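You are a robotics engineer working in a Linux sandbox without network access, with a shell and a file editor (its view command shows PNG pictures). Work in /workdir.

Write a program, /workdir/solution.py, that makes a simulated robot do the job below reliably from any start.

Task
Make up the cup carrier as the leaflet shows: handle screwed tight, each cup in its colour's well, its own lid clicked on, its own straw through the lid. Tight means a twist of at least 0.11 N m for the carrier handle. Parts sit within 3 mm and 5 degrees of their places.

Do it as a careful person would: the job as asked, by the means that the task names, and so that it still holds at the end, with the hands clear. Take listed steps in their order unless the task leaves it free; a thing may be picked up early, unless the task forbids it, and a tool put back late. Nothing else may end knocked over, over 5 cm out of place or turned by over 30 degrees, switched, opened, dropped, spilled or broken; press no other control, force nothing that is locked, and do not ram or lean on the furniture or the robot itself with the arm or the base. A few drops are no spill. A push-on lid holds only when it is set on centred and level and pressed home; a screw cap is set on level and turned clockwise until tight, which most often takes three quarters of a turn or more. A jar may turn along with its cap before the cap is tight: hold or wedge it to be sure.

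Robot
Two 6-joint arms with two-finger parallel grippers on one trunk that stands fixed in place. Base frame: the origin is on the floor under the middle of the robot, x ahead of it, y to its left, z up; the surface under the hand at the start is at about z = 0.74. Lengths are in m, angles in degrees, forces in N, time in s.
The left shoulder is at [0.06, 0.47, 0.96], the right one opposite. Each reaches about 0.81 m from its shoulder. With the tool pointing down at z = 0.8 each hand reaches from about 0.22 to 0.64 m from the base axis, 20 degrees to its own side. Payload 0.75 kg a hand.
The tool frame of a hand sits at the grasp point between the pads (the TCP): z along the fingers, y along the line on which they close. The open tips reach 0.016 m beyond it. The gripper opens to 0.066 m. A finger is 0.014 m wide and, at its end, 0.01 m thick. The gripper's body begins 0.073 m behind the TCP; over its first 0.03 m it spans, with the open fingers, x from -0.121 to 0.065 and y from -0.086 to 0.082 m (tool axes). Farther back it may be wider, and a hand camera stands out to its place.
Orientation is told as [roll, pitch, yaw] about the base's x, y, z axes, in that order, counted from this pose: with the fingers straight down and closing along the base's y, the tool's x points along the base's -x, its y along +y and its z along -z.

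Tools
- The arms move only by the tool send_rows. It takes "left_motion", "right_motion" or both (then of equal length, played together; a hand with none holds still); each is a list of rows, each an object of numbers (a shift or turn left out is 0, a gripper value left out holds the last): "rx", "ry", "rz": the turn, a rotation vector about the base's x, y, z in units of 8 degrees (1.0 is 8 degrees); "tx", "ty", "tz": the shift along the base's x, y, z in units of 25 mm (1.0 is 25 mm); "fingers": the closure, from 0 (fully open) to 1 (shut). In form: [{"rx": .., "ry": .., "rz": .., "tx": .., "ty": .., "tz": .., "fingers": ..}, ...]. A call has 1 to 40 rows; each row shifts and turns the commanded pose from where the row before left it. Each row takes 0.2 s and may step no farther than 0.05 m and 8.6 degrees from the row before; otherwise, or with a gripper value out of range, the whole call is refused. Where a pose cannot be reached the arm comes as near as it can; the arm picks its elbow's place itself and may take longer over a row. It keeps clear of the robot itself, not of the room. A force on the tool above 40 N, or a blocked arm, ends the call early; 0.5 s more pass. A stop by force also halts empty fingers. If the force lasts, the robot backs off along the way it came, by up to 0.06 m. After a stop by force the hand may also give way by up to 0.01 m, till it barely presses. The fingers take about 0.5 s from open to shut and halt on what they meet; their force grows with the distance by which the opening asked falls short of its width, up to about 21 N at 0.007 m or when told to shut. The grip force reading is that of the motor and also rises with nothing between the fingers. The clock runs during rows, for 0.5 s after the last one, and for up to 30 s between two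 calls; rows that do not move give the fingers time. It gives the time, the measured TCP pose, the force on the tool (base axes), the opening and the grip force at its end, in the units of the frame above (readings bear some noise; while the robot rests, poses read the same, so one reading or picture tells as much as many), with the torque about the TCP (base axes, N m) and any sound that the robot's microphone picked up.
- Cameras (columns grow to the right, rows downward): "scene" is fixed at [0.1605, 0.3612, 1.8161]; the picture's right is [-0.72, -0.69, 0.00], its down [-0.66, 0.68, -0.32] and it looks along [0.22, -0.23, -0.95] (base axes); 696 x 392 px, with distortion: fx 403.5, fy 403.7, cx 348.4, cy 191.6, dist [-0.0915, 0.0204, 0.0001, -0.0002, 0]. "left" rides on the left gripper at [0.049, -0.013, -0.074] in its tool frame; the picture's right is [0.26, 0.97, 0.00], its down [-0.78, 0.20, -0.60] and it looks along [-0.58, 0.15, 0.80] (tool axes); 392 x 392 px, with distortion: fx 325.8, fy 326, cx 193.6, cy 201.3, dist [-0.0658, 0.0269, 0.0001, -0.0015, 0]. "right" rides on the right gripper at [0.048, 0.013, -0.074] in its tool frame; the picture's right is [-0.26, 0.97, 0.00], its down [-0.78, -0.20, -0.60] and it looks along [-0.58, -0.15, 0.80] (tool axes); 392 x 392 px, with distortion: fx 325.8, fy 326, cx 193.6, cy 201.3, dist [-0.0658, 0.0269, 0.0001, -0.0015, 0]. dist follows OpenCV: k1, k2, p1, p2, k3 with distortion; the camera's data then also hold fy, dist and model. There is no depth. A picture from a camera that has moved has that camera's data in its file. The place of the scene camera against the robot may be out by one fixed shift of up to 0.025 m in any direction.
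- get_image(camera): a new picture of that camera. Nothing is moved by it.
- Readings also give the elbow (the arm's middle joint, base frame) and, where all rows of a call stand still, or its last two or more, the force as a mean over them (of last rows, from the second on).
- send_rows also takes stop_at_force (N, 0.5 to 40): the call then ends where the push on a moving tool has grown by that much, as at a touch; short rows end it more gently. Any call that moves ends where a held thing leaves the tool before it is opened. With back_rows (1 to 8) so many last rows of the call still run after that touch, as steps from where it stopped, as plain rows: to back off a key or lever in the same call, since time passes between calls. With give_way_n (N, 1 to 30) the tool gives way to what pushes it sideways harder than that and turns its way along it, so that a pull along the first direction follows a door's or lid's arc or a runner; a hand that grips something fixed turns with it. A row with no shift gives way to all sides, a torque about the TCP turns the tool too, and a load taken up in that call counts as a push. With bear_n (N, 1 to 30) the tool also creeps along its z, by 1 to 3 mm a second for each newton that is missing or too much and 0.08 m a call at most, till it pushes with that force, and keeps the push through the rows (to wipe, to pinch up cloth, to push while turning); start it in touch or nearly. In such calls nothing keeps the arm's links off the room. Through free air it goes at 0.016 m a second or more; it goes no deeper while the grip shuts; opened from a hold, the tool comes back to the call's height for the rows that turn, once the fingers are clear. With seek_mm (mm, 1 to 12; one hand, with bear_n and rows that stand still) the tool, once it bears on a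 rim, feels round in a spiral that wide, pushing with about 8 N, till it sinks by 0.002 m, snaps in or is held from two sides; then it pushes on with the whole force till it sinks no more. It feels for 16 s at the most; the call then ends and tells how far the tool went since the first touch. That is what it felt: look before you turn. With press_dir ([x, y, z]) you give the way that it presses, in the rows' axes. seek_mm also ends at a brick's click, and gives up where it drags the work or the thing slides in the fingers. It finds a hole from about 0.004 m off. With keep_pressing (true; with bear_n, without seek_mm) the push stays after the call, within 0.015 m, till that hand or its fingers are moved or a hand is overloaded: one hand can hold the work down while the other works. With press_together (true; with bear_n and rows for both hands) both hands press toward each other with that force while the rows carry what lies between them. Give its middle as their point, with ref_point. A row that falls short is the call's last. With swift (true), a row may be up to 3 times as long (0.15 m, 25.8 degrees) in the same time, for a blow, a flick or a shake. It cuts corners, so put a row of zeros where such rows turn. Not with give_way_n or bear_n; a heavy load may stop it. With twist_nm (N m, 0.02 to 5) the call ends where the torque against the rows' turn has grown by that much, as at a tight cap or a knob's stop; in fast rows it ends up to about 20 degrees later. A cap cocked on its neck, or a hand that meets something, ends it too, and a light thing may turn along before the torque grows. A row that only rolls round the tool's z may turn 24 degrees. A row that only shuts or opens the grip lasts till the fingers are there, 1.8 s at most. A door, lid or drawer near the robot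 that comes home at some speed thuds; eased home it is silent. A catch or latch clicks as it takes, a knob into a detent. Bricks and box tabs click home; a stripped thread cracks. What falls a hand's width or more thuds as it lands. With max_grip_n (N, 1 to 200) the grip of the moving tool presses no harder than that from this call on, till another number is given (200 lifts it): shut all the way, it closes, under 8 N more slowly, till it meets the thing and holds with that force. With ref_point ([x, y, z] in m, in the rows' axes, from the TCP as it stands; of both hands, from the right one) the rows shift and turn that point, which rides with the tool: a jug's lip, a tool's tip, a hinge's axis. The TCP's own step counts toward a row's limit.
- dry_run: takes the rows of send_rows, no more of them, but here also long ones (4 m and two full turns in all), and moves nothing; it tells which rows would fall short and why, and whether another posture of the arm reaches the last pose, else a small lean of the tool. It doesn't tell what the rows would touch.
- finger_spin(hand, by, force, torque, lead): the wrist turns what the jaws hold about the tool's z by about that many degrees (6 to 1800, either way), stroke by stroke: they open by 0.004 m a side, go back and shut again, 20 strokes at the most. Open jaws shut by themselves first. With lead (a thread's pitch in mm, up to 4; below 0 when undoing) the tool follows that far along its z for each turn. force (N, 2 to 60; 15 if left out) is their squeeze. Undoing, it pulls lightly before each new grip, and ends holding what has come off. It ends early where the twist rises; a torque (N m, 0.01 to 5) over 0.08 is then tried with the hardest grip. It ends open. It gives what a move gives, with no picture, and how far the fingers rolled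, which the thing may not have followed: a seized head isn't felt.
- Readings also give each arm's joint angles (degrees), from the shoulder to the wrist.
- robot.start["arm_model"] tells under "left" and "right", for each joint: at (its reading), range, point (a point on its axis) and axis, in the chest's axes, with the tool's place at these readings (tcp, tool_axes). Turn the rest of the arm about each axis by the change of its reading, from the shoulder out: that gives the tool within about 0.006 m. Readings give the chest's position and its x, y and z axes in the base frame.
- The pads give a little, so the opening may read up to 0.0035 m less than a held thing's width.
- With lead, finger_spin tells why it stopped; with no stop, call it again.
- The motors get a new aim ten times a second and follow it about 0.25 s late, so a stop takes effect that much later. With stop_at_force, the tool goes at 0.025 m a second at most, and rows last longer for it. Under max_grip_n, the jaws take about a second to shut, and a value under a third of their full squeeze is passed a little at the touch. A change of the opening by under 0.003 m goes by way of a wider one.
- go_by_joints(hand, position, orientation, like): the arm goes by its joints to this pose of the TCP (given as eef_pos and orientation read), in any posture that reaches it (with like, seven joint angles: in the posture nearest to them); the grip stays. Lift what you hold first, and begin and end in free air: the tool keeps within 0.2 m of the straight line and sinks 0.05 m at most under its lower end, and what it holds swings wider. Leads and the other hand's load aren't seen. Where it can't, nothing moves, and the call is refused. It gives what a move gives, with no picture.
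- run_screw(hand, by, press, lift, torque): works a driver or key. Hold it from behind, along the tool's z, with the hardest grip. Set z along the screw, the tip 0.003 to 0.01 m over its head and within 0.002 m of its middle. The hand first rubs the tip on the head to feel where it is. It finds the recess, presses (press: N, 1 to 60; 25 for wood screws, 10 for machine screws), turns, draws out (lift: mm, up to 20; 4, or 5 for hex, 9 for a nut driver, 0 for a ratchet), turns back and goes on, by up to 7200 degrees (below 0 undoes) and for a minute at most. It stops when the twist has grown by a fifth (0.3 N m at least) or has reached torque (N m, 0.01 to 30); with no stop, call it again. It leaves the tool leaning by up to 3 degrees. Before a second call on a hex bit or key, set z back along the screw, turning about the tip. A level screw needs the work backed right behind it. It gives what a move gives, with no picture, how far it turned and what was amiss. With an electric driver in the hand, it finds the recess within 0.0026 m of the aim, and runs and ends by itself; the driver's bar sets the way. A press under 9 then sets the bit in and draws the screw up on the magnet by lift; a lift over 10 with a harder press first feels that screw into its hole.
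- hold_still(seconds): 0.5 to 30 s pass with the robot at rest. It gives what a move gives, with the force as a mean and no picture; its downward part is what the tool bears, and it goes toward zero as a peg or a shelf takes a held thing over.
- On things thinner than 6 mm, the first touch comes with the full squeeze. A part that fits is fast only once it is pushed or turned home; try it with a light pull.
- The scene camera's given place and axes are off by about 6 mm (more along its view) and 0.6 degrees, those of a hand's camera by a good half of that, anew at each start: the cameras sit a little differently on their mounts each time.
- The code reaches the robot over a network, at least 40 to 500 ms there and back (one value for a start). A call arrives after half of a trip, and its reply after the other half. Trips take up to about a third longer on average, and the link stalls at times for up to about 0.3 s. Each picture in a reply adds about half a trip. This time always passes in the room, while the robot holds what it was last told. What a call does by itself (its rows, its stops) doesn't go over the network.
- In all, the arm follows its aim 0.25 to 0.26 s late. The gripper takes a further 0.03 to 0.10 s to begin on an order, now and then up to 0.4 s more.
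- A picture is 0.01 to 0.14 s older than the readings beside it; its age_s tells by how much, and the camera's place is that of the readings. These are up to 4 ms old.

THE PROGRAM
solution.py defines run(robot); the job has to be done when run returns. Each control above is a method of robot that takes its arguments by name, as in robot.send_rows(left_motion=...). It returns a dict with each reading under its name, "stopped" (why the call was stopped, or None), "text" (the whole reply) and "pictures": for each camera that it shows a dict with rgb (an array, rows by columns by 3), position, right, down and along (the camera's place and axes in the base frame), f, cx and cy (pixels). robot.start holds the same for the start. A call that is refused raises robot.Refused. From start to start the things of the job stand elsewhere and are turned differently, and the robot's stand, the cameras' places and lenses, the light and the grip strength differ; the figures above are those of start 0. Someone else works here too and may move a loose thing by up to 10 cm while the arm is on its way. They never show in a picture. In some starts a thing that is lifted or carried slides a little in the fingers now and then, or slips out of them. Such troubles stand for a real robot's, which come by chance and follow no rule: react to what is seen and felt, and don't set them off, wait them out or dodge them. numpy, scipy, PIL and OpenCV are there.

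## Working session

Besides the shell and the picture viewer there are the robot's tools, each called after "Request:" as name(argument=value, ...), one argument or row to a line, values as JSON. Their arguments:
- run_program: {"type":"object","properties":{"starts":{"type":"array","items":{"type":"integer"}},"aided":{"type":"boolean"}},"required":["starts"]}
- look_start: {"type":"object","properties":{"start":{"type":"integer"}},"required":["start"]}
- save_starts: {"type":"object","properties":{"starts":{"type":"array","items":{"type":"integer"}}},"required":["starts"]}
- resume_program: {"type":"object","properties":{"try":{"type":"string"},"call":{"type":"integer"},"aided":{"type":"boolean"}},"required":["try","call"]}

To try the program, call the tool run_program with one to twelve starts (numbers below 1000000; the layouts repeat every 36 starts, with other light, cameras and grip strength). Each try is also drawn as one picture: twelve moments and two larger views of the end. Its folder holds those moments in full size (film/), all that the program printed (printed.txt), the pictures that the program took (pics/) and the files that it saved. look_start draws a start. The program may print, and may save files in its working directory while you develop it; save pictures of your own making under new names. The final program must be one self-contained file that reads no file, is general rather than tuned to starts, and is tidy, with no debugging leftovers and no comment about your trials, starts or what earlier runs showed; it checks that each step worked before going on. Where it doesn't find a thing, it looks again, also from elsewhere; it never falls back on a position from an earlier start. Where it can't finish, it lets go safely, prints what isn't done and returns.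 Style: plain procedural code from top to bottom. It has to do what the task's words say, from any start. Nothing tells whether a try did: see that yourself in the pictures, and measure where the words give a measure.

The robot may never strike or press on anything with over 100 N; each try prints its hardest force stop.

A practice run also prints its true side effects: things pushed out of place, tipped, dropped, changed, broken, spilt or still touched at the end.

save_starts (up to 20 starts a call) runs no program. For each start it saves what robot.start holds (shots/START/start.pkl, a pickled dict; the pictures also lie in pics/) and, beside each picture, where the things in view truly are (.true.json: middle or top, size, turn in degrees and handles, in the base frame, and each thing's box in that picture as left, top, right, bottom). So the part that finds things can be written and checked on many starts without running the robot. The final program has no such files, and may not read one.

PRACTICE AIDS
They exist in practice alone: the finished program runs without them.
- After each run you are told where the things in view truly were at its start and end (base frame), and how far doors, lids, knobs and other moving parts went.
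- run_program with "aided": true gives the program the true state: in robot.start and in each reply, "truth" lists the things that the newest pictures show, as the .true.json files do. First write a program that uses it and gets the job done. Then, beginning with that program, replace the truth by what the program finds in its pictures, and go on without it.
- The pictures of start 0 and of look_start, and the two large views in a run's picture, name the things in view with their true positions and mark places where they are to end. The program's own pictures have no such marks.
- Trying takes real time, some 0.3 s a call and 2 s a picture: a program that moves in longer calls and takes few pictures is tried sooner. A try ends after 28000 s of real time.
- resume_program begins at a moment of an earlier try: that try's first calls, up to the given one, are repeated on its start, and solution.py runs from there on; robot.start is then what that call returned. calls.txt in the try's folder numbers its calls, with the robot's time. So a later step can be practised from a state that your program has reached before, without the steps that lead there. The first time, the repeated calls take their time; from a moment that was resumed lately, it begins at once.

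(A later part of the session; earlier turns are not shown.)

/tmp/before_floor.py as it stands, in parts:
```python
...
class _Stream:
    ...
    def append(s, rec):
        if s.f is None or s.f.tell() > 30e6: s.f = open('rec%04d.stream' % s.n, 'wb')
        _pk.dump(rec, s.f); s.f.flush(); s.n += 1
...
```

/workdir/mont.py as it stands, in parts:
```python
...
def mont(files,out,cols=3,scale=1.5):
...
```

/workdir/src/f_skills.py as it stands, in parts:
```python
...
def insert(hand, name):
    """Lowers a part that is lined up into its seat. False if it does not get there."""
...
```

Request:
run_program(
  starts=[155,156,157,158,159,160,161,162,163,164,165,166],
)

```text
start 155: the program ran to its end; ended at 1411 s after 511 calls; force stops 0; side effects: none; picture: runs/040_start155/film.png
truly, at the start (base frame, m): cup carrier middle [0.481, 0.236, 0.763], turned -83.0 degrees; juice cup middle [0.631, 0.537, 0.807], turned -76.0 degrees; cup straw middle [0.489, -0.025, 0.835], turned -91.0 degrees; juice cup middle [0.497, 0.547, 0.807], turned 4.0 degrees; cup straw middle [0.581, 0.039, 0.835], turned -91.0 degrees; juice cup middle [0.525, 0.641, 0.799], turned -39.0 degrees; cup straw middle [0.491, 0.045, 0.835], turned -91.0 degrees; carrier handle middle [0.546, 0.039, 0.848], turned 85.0 degrees; cup lid middle [0.318, 0.49, 0.759], turned 73.0 degrees; cup lid middle [0.353, -0.055, 0.759], turned -91.0 degrees; cup lid middle [0.417, -0.163, 0.756], turned 71.0 degrees; lid board middle [0.479, -0.03, 0.764], turned -91.0 degrees; cup board middle [0.473, 0.501, 0.744], turned -92.0 degrees; carrier leaflet middle [0.766, 0.204, 0.873], turned -91.0 degrees
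truly, at the end (base frame, m): cup carrier middle [0.476, 0.245, 0.763], turned -152.0 degrees; juice cup middle [0.51, 0.299, 0.813], turned -142.0 degrees; cup straw middle [0.509, 0.299, 0.845], turned -162.0 degrees; juice cup middle [0.414, 0.247, 0.813], turned -103.0 degrees; cup straw middle [0.414, 0.248, 0.846], turned -27.0 degrees; juice cup middle [0.505, 0.189, 0.813], turned -85.0 degrees; cup straw middle [0.505, 0.19, 0.846], turned -42.0 degrees; carrier handle middle [0.476, 0.245, 0.854], turned 96.0 degrees; cup lid middle [0.51, 0.299, 0.876], turned -174.0 degrees; cup lid middle [0.414, 0.247, 0.876], turned 61.0 degrees; cup lid middle [0.505, 0.189, 0.876], turned -27.0 degrees; cup board middle [0.473, 0.501, 0.744], turned -92.0 degrees
The carrier is made up.

start 156: the program ran to its end; ended at 1599 s after 585 calls; force stops 0; side effects: none; picture: runs/040_start156/film.png
truly, at the start (base frame, m): cup carrier middle [0.429, 0.232, 0.763], turned -84.0 degrees; juice cup middle [0.759, 0.49, 0.799], turned -12.0 degrees; cup straw middle [0.49, -0.025, 0.835], turned -91.0 degrees; juice cup middle [0.536, 0.428, 0.807], turned 18.0 degrees; cup straw middle [0.581, 0.039, 0.835], turned -91.0 degrees; juice cup middle [0.578, 0.577, 0.807], turned -53.0 degrees; cup straw middle [0.491, 0.045, 0.835], turned -91.0 degrees; carrier handle middle [0.441, 0.079, 0.848], turned -98.0 degrees; cup lid middle [0.362, 0.406, 0.759], turned 26.0 degrees; cup lid middle [0.561, -0.165, 0.756], turned -51.0 degrees; cup lid middle [0.378, -0.175, 0.755], turned 151.0 degrees; lid board middle [0.48, -0.03, 0.764], turned -91.0 degrees; cup board middle [0.486, 0.485, 0.744], turned -90.0 degrees
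truly, at the end (base frame, m): cup carrier middle [0.429, 0.239, 0.763], turned -137.0 degrees; juice cup middle [0.447, 0.298, 0.813], turned -90.0 degrees; cup straw middle [0.447, 0.298, 0.845], turned -153.0 degrees; juice cup middle [0.368, 0.225, 0.813], turned 123.0 degrees; cup straw middle [0.369, 0.225, 0.845], turned -51.0 degrees; juice cup middle [0.47, 0.194, 0.813], turned 62.0 degrees; cup straw middle [0.47, 0.195, 0.845], turned -31.0 degrees; carrier handle middle [0.429, 0.239, 0.854], turned -158.0 degrees; cup lid middle [0.447, 0.298, 0.876], turned 28.0 degrees; cup lid middle [0.368, 0.225, 0.876], turned 35.0 degrees; cup lid middle [0.47, 0.194, 0.876], turned 153.0 degrees; cup board middle [0.486, 0.485, 0.744], turned -90.0 degrees
Setback: the green lid is not where it was
The carrier is made up.

start 157: the program ran to its end; ended at 1523 s after 494 calls; force stops 0; side effects: none; picture: runs/040_start157/film.png
truly, at the start (base frame, m): cup carrier middle [0.435, 0.086, 0.763], turned -94.0 degrees; juice cup middle [0.522, 0.275, 0.807], turned 1.0 degrees; cup straw middle [0.491, -0.178, 0.835], turned -91.0 degrees; juice cup middle [0.431, 0.522, 0.763], turned -154.0 degrees; cup straw middle [0.582, -0.114, 0.835], turned -91.0 degrees; juice cup middle [0.768, 0.337, 0.799], turned 128.0 degrees; cup straw middle [0.492, -0.108, 0.835], turned -91.0 degrees; carrier handle middle [0.577, -0.292, 0.848], turned -171.0 degrees; cup lid middle [0.338, 0.332, 0.759], turned -13.0 degrees; cup lid middle [0.548, -0.209, 0.759], turned 120.0 degrees; cup lid middle [0.414, -0.227, 0.759], turned 69.0 degrees; cup board middle [0.482, 0.344, 0.744], turned -88.0 degrees; lid board middle [0.481, -0.182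, 0.764], turned -91.0 degrees
truly, at the end (base frame, m): cup carrier middle [0.436, 0.09, 0.763], turned 169.0 degrees; juice cup middle [0.495, 0.109, 0.813], turned -153.0 degrees; cup straw middle [0.495, 0.109, 0.845], turned 83.0 degrees; juice cup middle [0.389, 0.131, 0.813], turned 100.0 degrees; cup straw middle [0.389, 0.13, 0.846], turned -175.0 degrees; juice cup middle [0.424, 0.029, 0.813], turned 152.0 degrees; cup straw middle [0.424, 0.03, 0.846], turned -48.0 degrees; carrier handle middle [0.436, 0.09, 0.854], turned 102.0 degrees; cup lid middle [0.495, 0.109, 0.876], turned -5.0 degrees; cup lid middle [0.389, 0.131, 0.876], turned -100.0 degrees; cup lid middle [0.424, 0.029, 0.876], turned 98.0 degrees; cup board middle [0.482, 0.344, 0.744], turned -88.0 degrees
The carrier is made up.

start 158: the program ran to its end; ended at 1842 s after 809 calls; force stops 0; side effects: none; picture: runs/040_start158/film.png
truly, at the start (base frame, m): cup carrier middle [0.588, 0.027, 0.763], turned 172.0 degrees; juice cup middle [0.655, 0.483, 0.778], turned -173.0 degrees; cup straw middle [0.539, -0.229, 0.835], turned -86.0 degrees; juice cup middle [0.558, 0.19, 0.807], turned -74.0 degrees; cup straw middle [0.625, -0.158, 0.835], turned -86.0 degrees; juice cup middle [0.644, 0.229, 0.807], turned 96.0 degrees; cup straw middle [0.535, -0.159, 0.835], turned -86.0 degrees; carrier handle middle [0.561, -0.34, 0.848], turned 120.0 degrees; cup lid middle [0.42, 0.264, 0.759], turned 131.0 degrees; cup lid middle [0.388, -0.16, 0.759], turned -154.0 degrees; cup lid middle [0.469, -0.336, 0.759], turned 99.0 degrees; fresh cartridge middle [0.59, 0.818, 0.825], turned -90.0 degrees; filter hood middle [0.59, 0.855, 0.839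], turned -90.0 degrees; scrap tray middle [0.585, 0.61, 0.755], turned -90.0 degrees; fresh cartridge middle [0.59, 0.892, 0.825], turned -90.0 degrees; water filter middle [0.585, 0.834, 0.828], turned -90.0 degrees
truly, at the end (base frame, m): cup carrier middle [0.596, 0.034, 0.763], turned -80.0 degrees; juice cup middle [0.555, 0.081, 0.813], turned 36.0 degrees; cup straw middle [0.555, 0.082, 0.845], turned 158.0 degrees; juice cup middle [0.575, -0.025, 0.813], turned 21.0 degrees; cup straw middle [0.576, -0.025, 0.846], turned -14.0 degrees; juice cup middle [0.658, 0.045, 0.813], turned -81.0 degrees; cup straw middle [0.657, 0.044, 0.845], turned 89.0 degrees; carrier handle middle [0.596, 0.034, 0.854], turned -87.0 degrees; cup lid middle [0.555, 0.081, 0.876], turned 3.0 degrees; cup lid middle [0.575, -0.025, 0.876], turned -158.0 degrees; cup lid middle [0.658, 0.045, 0.876], turned -45.0 degrees
Setback: the left arm cannot reach
The carrier is made up.

start 159: the program ran to its end; ended at 1500 s after 496 calls; force stops 0; side effects: none; picture: runs/040_start159/film.png
truly, at the start (base frame, m): cup carrier middle [0.444, 0.172, 0.763], turned -96.0 degrees; juice cup middle [0.491, 0.388, 0.807], turned -163.0 degrees; cup straw middle [0.434, -0.07, 0.835], turned -89.0 degrees; juice cup middle [0.462, 0.632, 0.778], turned -172.0 degrees; cup straw middle [0.523, -0.003, 0.835], turned -89.0 degrees; juice cup middle [0.712, 0.491, 0.799], turned 69.0 degrees; cup straw middle [0.433, 0.0, 0.835], turned -89.0 degrees; carrier handle middle [0.396, -0.036, 0.848], turned 7.0 degrees; cup lid middle [0.314, 0.418, 0.759], turned 11.0 degrees; cup lid middle [0.561, -0.213, 0.756], turned -120.0 degrees; cup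 lid middle [0.292, -0.208, 0.757], turned -29.0 degrees; lid board middle [0.425, -0.075, 0.764], turned -89.0 degrees; cup board middle [0.408, 0.456, 0.744], turned -87.0 degrees; carrier leaflet middle [0.712, 0.196, 0.873], turned -88.0 degrees
truly, at the end (base frame, m): cup carrier middle [0.446, 0.171, 0.763], turned 146.0 degrees; juice cup middle [0.508, 0.168, 0.813], turned 68.0 degrees; cup straw middle [0.507, 0.167, 0.846], turned -150.0 degrees; juice cup middle [0.418, 0.226, 0.813], turned 14.0 degrees; cup straw middle [0.419, 0.226, 0.846], turned -51.0 degrees; juice cup middle [0.411, 0.12, 0.813], turned -133.0 degrees; cup straw middle [0.412, 0.12, 0.846], turned -65.0 degrees; carrier handle middle [0.446, 0.171, 0.854], turned -41.0 degrees; cup lid middle [0.508, 0.168, 0.876], turned 17.0 degrees; cup lid middle [0.418, 0.226, 0.876], turned 169.0 degrees; cup lid middle [0.411, 0.12, 0.876], turned 125.0 degrees; cup board middle [0.408, 0.456, 0.744], turned -87.0 degrees
The carrier is made up.

start 160: the program ran to its end; ended at 1609 s after 614 calls; force stops 0; side effects: none; picture: runs/040_start160/film.png
truly, at the start (base frame, m): cup carrier middle [0.447, -0.019, 0.763], turned -87.0 degrees; juice cup middle [0.485, 0.215, 0.807], turned 12.0 degrees; cup straw middle [0.486, -0.278, 0.835], turned -96.0 degrees; juice cup middle [0.704, 0.316, 0.799], turned 87.0 degrees; cup straw middle [0.583, -0.223, 0.835], turned -96.0 degrees; juice cup middle [0.619, 0.371, 0.799], turned -112.0 degrees; cup straw middle [0.494, -0.208, 0.835], turned -96.0 degrees; carrier handle middle [0.531, -0.253, 0.848], turned -80.0 degrees; cup lid middle [0.36, 0.329, 0.759], turned 54.0 degrees; cup lid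 middle [0.522, -0.4, 0.759], turned -43.0 degrees; cup lid middle [0.596, -0.3, 0.759], turned 83.0 degrees; lid board middle [0.476, -0.282, 0.764], turned -96.0 degrees; cup board middle [0.472, 0.248, 0.744], turned -97.0 degrees; carrier leaflet middle [0.767, 0.007, 0.873], turned -89.0 degrees
truly, at the end (base frame, m): cup carrier middle [0.441, -0.015, 0.763], turned -172.0 degrees; juice cup middle [0.49, 0.025, 0.813], turned -36.0 degrees; cup straw middle [0.49, 0.025, 0.845], turned 74.0 degrees; juice cup middle [0.383, 0.009, 0.813], turned 8.0 degrees; cup straw middle [0.383, 0.009, 0.845], turned 179.0 degrees; juice cup middle [0.451, -0.077, 0.813], turned -56.0 degrees; cup straw middle [0.45, -0.077, 0.845], turned -72.0 degrees; carrier handle middle [0.441, -0.015, 0.854], turned -131.0 degrees; cup lid middle [0.49, 0.025, 0.876], turned 78.0 degrees; cup lid middle [0.383, 0.009, 0.876], turned 167.0 degrees; cup lid middle [0.451, -0.077, 0.876], turned 151.0 degrees; lid board middle [0.476, -0.282, 0.764], turned -96.0 degrees; scrap tray middle [0.535, 0.56, 0.755], turned -90.0 degrees
The carrier is made up.

start 161: the program ran to its end; ended at 1742 s after 649 calls; force stops 0; side effects: none; picture: runs/040_start161/film.png
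truly, at the start (base frame, m): cup carrier middle [0.504, 0.067, 0.763], turned -98.0 degrees; juice cup middle [0.456, 0.43, 0.807], turned -41.0 degrees; cup straw middle [0.535, -0.18, 0.835], turned -90.0 degrees; juice cup middle [0.554, 0.284, 0.807], turned -88.0 degrees; cup straw middle [0.625, -0.115, 0.835], turned -90.0 degrees; juice cup middle [0.619, 0.524, 0.763], turned -176.0 degrees; cup straw middle [0.535, -0.11, 0.835], turned -90.0 degrees; carrier handle middle [0.728, -0.247, 0.84], turned 74.0 degrees; cup lid middle [0.371, 0.259, 0.759], turned 112.0 degrees; cup lid middle [0.561, -0.321, 0.756], turned 79.0 degrees; cup lid middle [0.427, -0.204, 0.759], turned 40.0 degrees; cup board middle [0.525, 0.345, 0.744], turned -90.0 degrees; lid board middle [0.525, -0.185, 0.764], turned -90.0 degrees; carrier leaflet middle [0.812, 0.186, 0.873], turned -88.0 degrees
truly, at the end (base frame, m): cup carrier middle [0.503, 0.066, 0.763], turned 177.0 degrees; juice cup middle [0.559, 0.094, 0.813], turned -82.0 degrees; cup straw middle [0.558, 0.094, 0.846], turned -143.0 degrees; juice cup middle [0.45, 0.101, 0.813], turned -130.0 degrees; cup straw middle [0.45, 0.1, 0.845], turned -140.0 degrees; juice cup middle [0.5, 0.005, 0.813], turned 171.0 degrees; cup straw middle [0.499, 0.005, 0.845], turned -160.0 degrees; carrier handle middle [0.503, 0.066, 0.854], turned 17.0 degrees; cup lid middle [0.559, 0.094, 0.876], turned 101.0 degrees; cup lid middle [0.45, 0.101, 0.876], turned 33.0 degrees; cup lid middle [0.5, 0.005, 0.876], turned 167.0 degrees
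The carrier is made up.

start 162: the program ran to its end; ended at 1242 s after 449 calls; force stops 0; side effects: none; picture: runs/040_start162/film.png
truly, at the start (base frame, m): cup carrier middle [0.442, 0.193, 0.763], turned -99.0 degrees; juice cup middle [0.399, 0.635, 0.778], turned -26.0 degrees; cup straw middle [0.426, -0.074, 0.835], turned -92.0 degrees; juice cup middle [0.657, 0.453, 0.763], turned -78.0 degrees; cup straw middle [0.518, -0.012, 0.835], turned -92.0 degrees; juice cup middle [0.502, 0.553, 0.807], turned 97.0 degrees; cup straw middle [0.428, -0.004, 0.835], turned -92.0 degrees; carrier handle middle [0.411, -0.163, 0.848], turned 157.0 degrees; cup lid middle [0.295, 0.372, 0.759], turned -61.0 degrees; cup lid middle [0.579, -0.099, 0.758], turned -27.0 degrees; cup lid middle [0.281, -0.088, 0.759], turned 12.0 degrees; cup board middle [0.417, 0.443, 0.744], turned -91.0 degrees; carrier leaflet middle [0.695, 0.169, 0.873], turned -91.0 degrees; lid board middle [0.416, -0.078, 0.764], turned -92.0 degrees
truly, at the end (base frame, m): cup carrier middle [0.44, 0.195, 0.763], turned -109.0 degrees; juice cup middle [0.428, 0.257, 0.813], turned 78.0 degrees; cup straw middle [0.429, 0.257, 0.846], turned -108.0 degrees; juice cup middle [0.393, 0.156, 0.813], turned 20.0 degrees; cup straw middle [0.394, 0.156, 0.846], turned -43.0 degrees; juice cup middle [0.498, 0.176, 0.813], turned 49.0 degrees; cup straw middle [0.499, 0.176, 0.846], turned 165.0 degrees; carrier handle middle [0.44, 0.195, 0.854], turned -132.0 degrees; cup lid middle [0.428, 0.257, 0.876], turned 79.0 degrees; cup lid middle [0.393, 0.156, 0.876], turned 7.0 degrees; cup lid middle [0.498, 0.176, 0.876], turned -18.0 degrees; cup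 board middle [0.417, 0.443, 0.744], turned -91.0 degrees
The carrier is made up.

start 163: the program ran to its end; ended at 1851 s after 664 calls; force stops 0; side effects: none; picture: runs/040_start163/film.png
truly, at the start (base frame, m): cup carrier middle [0.439, 0.013, 0.763], turned -94.0 degrees; juice cup middle [0.533, 0.234, 0.807], turned -89.0 degrees; cup straw middle [0.485, -0.28, 0.835], turned -90.0 degrees; juice cup middle [0.709, 0.342, 0.763], turned -88.0 degrees; cup straw middle [0.575, -0.215, 0.835], turned -90.0 degrees; juice cup middle [0.514, 0.375, 0.807], turned 157.0 degrees; cup straw middle [0.485, -0.21, 0.835], turned -90.0 degrees; carrier handle middle [0.69, -0.291, 0.84], turned -97.0 degrees; cup lid middle [0.357, 0.217, 0.759], turned -23.0 degrees; cup lid middle [0.407, -0.24, 0.759], turned -95.0 degrees; cup lid middle [0.332, -0.32, 0.759], turned -174.0 degrees; lid board middle [0.475, -0.285, 0.764], turned -90.0 degrees; cup board middle [0.478, 0.26, 0.744], turned -89.0 degrees; carrier leaflet middle [0.763, -0.011, 0.873], turned -92.0 degrees
truly, at the end (base frame, m): cup carrier middle [0.445, 0.017, 0.763], turned -163.0 degrees; juice cup middle [0.487, 0.063, 0.813], turned -153.0 degrees; cup straw middle [0.486, 0.062, 0.846], turned 154.0 degrees; juice cup middle [0.383, 0.03, 0.813], turned -73.0 degrees; cup straw middle [0.383, 0.03, 0.845], turned 109.0 degrees; juice cup middle [0.463, -0.043, 0.813], turned -69.0 degrees; cup straw middle [0.463, -0.043, 0.845], turned -20.0 degrees; carrier handle middle [0.445, 0.017, 0.854], turned -141.0 degrees; cup lid middle [0.487, 0.063, 0.876], turned -38.0 degrees; cup lid middle [0.383, 0.03, 0.876], turned 11.0 degrees; cup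 lid middle [0.463, -0.043, 0.876], turned 162.0 degrees; lid board middle [0.475, -0.285, 0.764], turned -90.0 degrees; scrap tray middle [0.535, 0.56, 0.755], turned -90.0 degrees
The carrier is made up.

start 164: the program ran to its end; ended at 1484 s after 565 calls; force stops 0; side effects: none; picture: runs/040_start164/film.png
truly, at the start (base frame, m): cup carrier middle [0.483, 0.096, 0.763], turned -79.0 degrees; juice cup middle [0.479, 0.437, 0.807], turned -117.0 degrees; cup straw middle [0.488, -0.175, 0.835], turned -92.0 degrees; juice cup middle [0.697, 0.363, 0.799], turned 128.0 degrees; cup straw middle [0.58, -0.113, 0.835], turned -92.0 degrees; juice cup middle [0.509, 0.33, 0.807], turned -163.0 degrees; cup straw middle [0.491, -0.105, 0.835], turned -92.0 degrees; carrier handle middle [0.518, -0.237, 0.848], turned 35.0 degrees; cup lid middle [0.389, 0.268, 0.759], turned 70.0 degrees; cup lid middle [0.346, -0.116, 0.759], turned -115.0 degrees; cup lid middle [0.577, -0.333, 0.751], turned 3.0 degrees
truly, at the end (base frame, m): cup carrier middle [0.488, 0.101, 0.763], turned -46.0 degrees; juice cup middle [0.429, 0.118, 0.813], turned -80.0 degrees; cup straw middle [0.429, 0.118, 0.845], turned -87.0 degrees; juice cup middle [0.505, 0.041, 0.813], turned -140.0 degrees; cup straw middle [0.504, 0.04, 0.845], turned -24.0 degrees; juice cup middle [0.533, 0.144, 0.813], turned 95.0 degrees; cup straw middle [0.533, 0.145, 0.845], turned 86.0 degrees; carrier handle middle [0.488, 0.101, 0.854], turned -11.0 degrees; cup lid middle [0.429, 0.118, 0.876], turned -85.0 degrees; cup lid middle [0.505, 0.041, 0.876], turned 6.0 degrees; cup lid middle [0.533, 0.144, 0.876], turned 131.0 degrees; cup board middle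 [0.473, 0.354, 0.744], turned -90.0 degrees
The carrier is made up.

start 165: the program ran to its end; ended at 1651 s after 667 calls; force stops 0; side effects: none; picture: runs/040_start165/film.png
truly, at the start (base frame, m): cup carrier middle [0.506, -0.034, 0.763], turned -94.0 degrees; juice cup middle [0.627, 0.332, 0.807], turned 172.0 degrees; cup straw middle [0.485, -0.28, 0.835], turned -90.0 degrees; juice cup middle [0.44, 0.162, 0.807], turned -84.0 degrees; cup straw middle [0.575, -0.215, 0.835], turned -90.0 degrees; juice cup middle [0.613, 0.254, 0.807], turned -180.0 degrees; cup straw middle [0.485, -0.21, 0.835], turned -90.0 degrees; carrier handle middle [0.507, -0.349, 0.848], turned 104.0 degrees; cup lid middle [0.382, 0.34, 0.759], turned -145.0 degrees; cup lid middle [0.422, -0.201, 0.759], turned -159.0 degrees; cup lid middle [0.338, -0.418, 0.756], turned 8.0 degrees; fresh cartridge middle [0.54, 0.768, 0.825], turned -90.0 degrees; filter hood middle [0.54, 0.805, 0.839], turned -90.0 degrees; scrap tray middle [0.535, 0.56, 0.755], turned -90.0 degrees; fresh cartridge middle [0.54, 0.842, 0.825], turned -90.0 degrees; water filter middle [0.535, 0.784, 0.828], turned -90.0 degrees
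truly, at the end (base frame, m): cup carrier middle [0.503, -0.03, 0.763], turned -131.0 degrees; juice cup middle [0.515, 0.031, 0.813], turned 104.0 degrees; cup straw middle [0.515, 0.03, 0.846], turned 110.0 degrees; juice cup middle [0.445, -0.049, 0.813], turned -125.0 degrees; cup straw middle [0.445, -0.051, 0.846], turned -146.0 degrees; juice cup middle [0.55, -0.071, 0.813], turned -87.0 degrees; cup straw middle [0.55, -0.07, 0.846], turned 21.0 degrees; carrier handle middle [0.503, -0.03, 0.854], turned 146.0 degrees; cup lid middle [0.515, 0.031, 0.876], turned -38.0 degrees; cup lid middle [0.445, -0.049, 0.876], turned -103.0 degrees; cup lid middle [0.55, -0.071, 0.876], turned -15.0 degrees; scrap tray middle [0.535, 0.56, 0.755], turned -90.0 degrees; lid board middle [0.475, -0.285, 0.764], turned -90.0 degrees
The carrier is made up.

start 166: the program ran to its end; ended at 1659 s after 613 calls; force stops 0; side effects: none; picture: runs/040_start166/film.png
truly, at the start (base frame, m): cup carrier middle [0.452, 0.022, 0.763], turned -96.0 degrees; juice cup middle [0.614, 0.272, 0.799], turned -85.0 degrees; cup straw middle [0.435, -0.23, 0.835], turned -90.0 degrees; juice cup middle [0.443, 0.32, 0.807], turned -132.0 degrees; cup straw middle [0.525, -0.165, 0.835], turned -90.0 degrees; juice cup middle [0.653, 0.353, 0.799], turned -43.0 degrees; cup straw middle [0.435, -0.16, 0.835], turned -90.0 degrees; carrier handle middle [0.484, -0.187, 0.848], turned -33.0 degrees; cup lid middle [0.277, 0.31, 0.759], turned 47.0 degrees; cup lid middle [0.341, -0.262, 0.759], turned 11.0 degrees; cup lid middle [0.447, -0.322, 0.759], turned -91.0 degrees; lid board middle [0.425, -0.235, 0.764], turned -90.0 degrees; cup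 board middle [0.43, 0.281, 0.744], turned -90.0 degrees; carrier leaflet middle [0.712, 0.015, 0.873], turned -90.0 degrees
truly, at the end (base frame, m): cup carrier middle [0.458, 0.027, 0.763], turned -131.0 degrees; juice cup middle [0.47, 0.089, 0.813], turned -123.0 degrees; cup straw middle [0.47, 0.088, 0.845], turned -171.0 degrees; juice cup middle [0.399, 0.007, 0.813], turned 104.0 degrees; cup straw middle [0.399, 0.008, 0.845], turned 156.0 degrees; juice cup middle [0.504, -0.014, 0.813], turned 76.0 degrees; cup straw middle [0.505, -0.013, 0.846], turned -138.0 degrees; carrier handle middle [0.458, 0.027, 0.854], turned -19.0 degrees; cup lid middle [0.47, 0.089, 0.876], turned 134.0 degrees; cup lid middle [0.399, 0.007, 0.876], turned -158.0 degrees; cup lid middle [0.504, -0.014, 0.876], turned -97.0 degrees; scrap tray middle [0.485, 0.61, 0.755], turned -90.0 degrees; cup board middle [0.43, 0.281, 0.744], turned -90.0 degrees; lid board middle [0.425, -0.235, 0.764], turned -90.0 degrees
The carrier is made up.
```

```bash
cd /workdir; ls runs/040_start155/film; cat > dev/ends.py <<'E'
import sys,glob,json,cv2,numpy as np
sys.path.insert(0,'/workdir'); from mont import mont
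ims=[]
for d in sorted(glob.glob(f'/workdir/runs/{sys.argv[1]}_start*')):
    best=None
    for f in sorted(glob.glob(d+'/pics/*.png'))[-6:]:
        if 'scene' in f: continue
        im=cv2.imread(f); h=cv2.cvtColor(im,cv2.COLOR_BGR2HSV); s=(h[...,1]>120)&(h[...,2]>35)
        n=min((s&m).sum() for m in ((h[...,0]<7)|(h[...,0]>172),(h[...,0]>45)&(h[...,0]<80),(h[...,0]>100)&(h[...,0]<125)))
        if best is None or n>best[0]: best=(n,im)
    im=(best[1]*1.3).clip(0,255).astype(np.uint8); cv2.putText(im,d.split('start')[-1],(4,22),0,.8,(0,255,255),2); ims.append(im)
mont(ims,'/workdir/v/a.png',4,0.9)
E
python3 dev/ends.py 040
```

```text
00_0s.png
01_43s.png
02_104s.png
03_160s.png
04_274s.png
05_366s.png
06_509s.png
07_720s.png
08_892s.png
09_1049s.png
10_1312s.png
11_1411s.png
```

View /workdir/v/a.png

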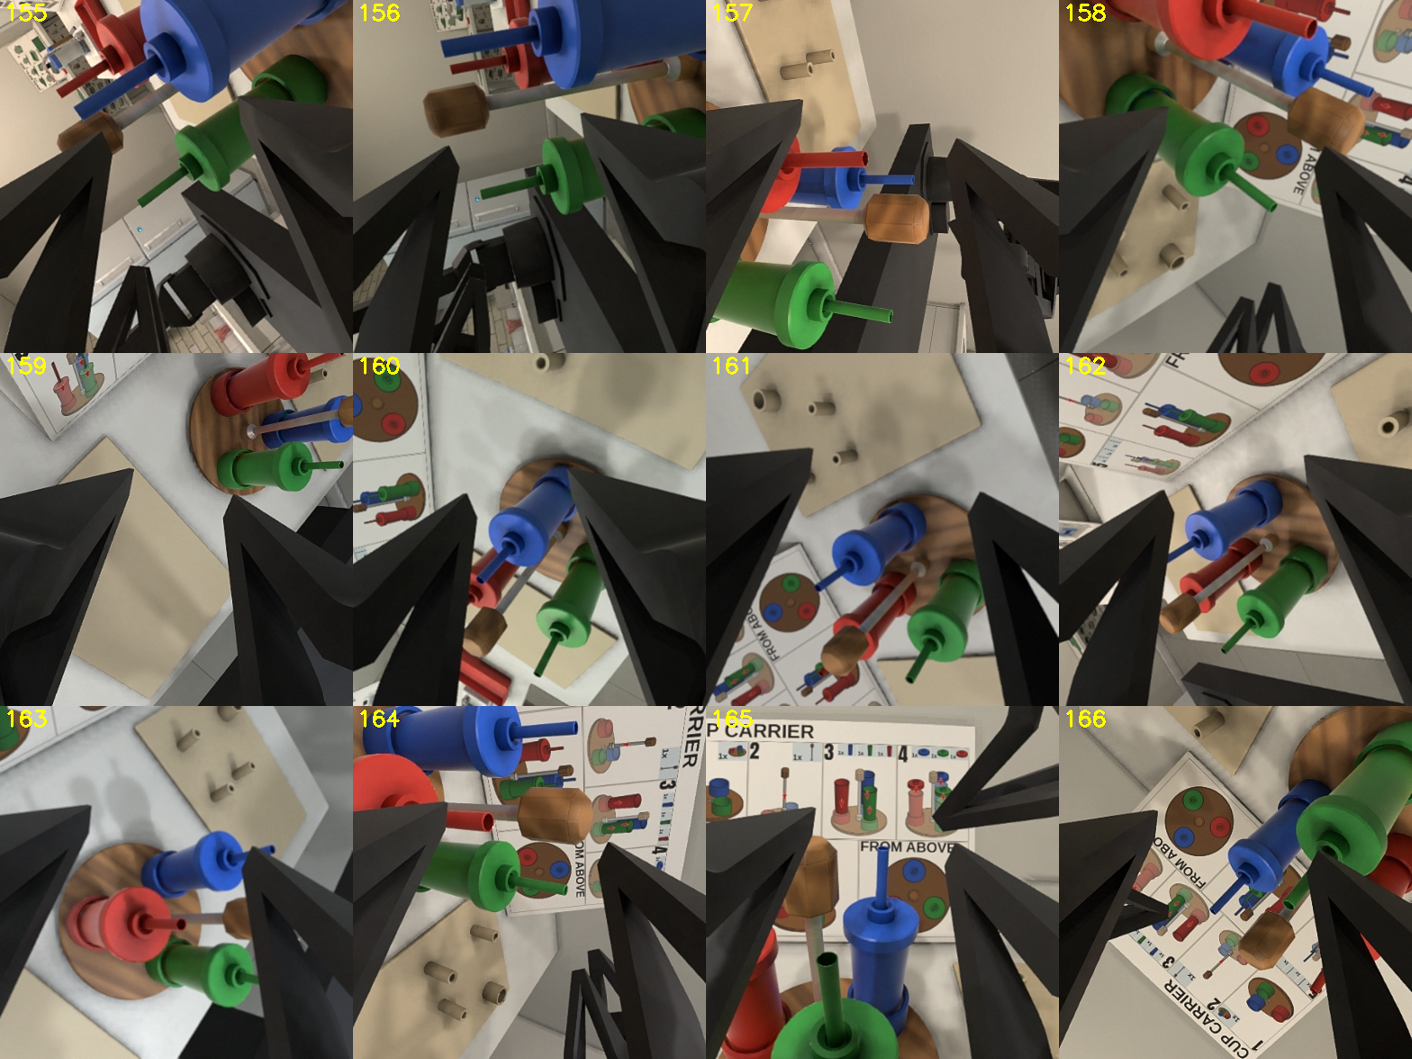

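```bash
cd /workdir; cmp solution.py final_v2.py && echo same
```

```text
same
```

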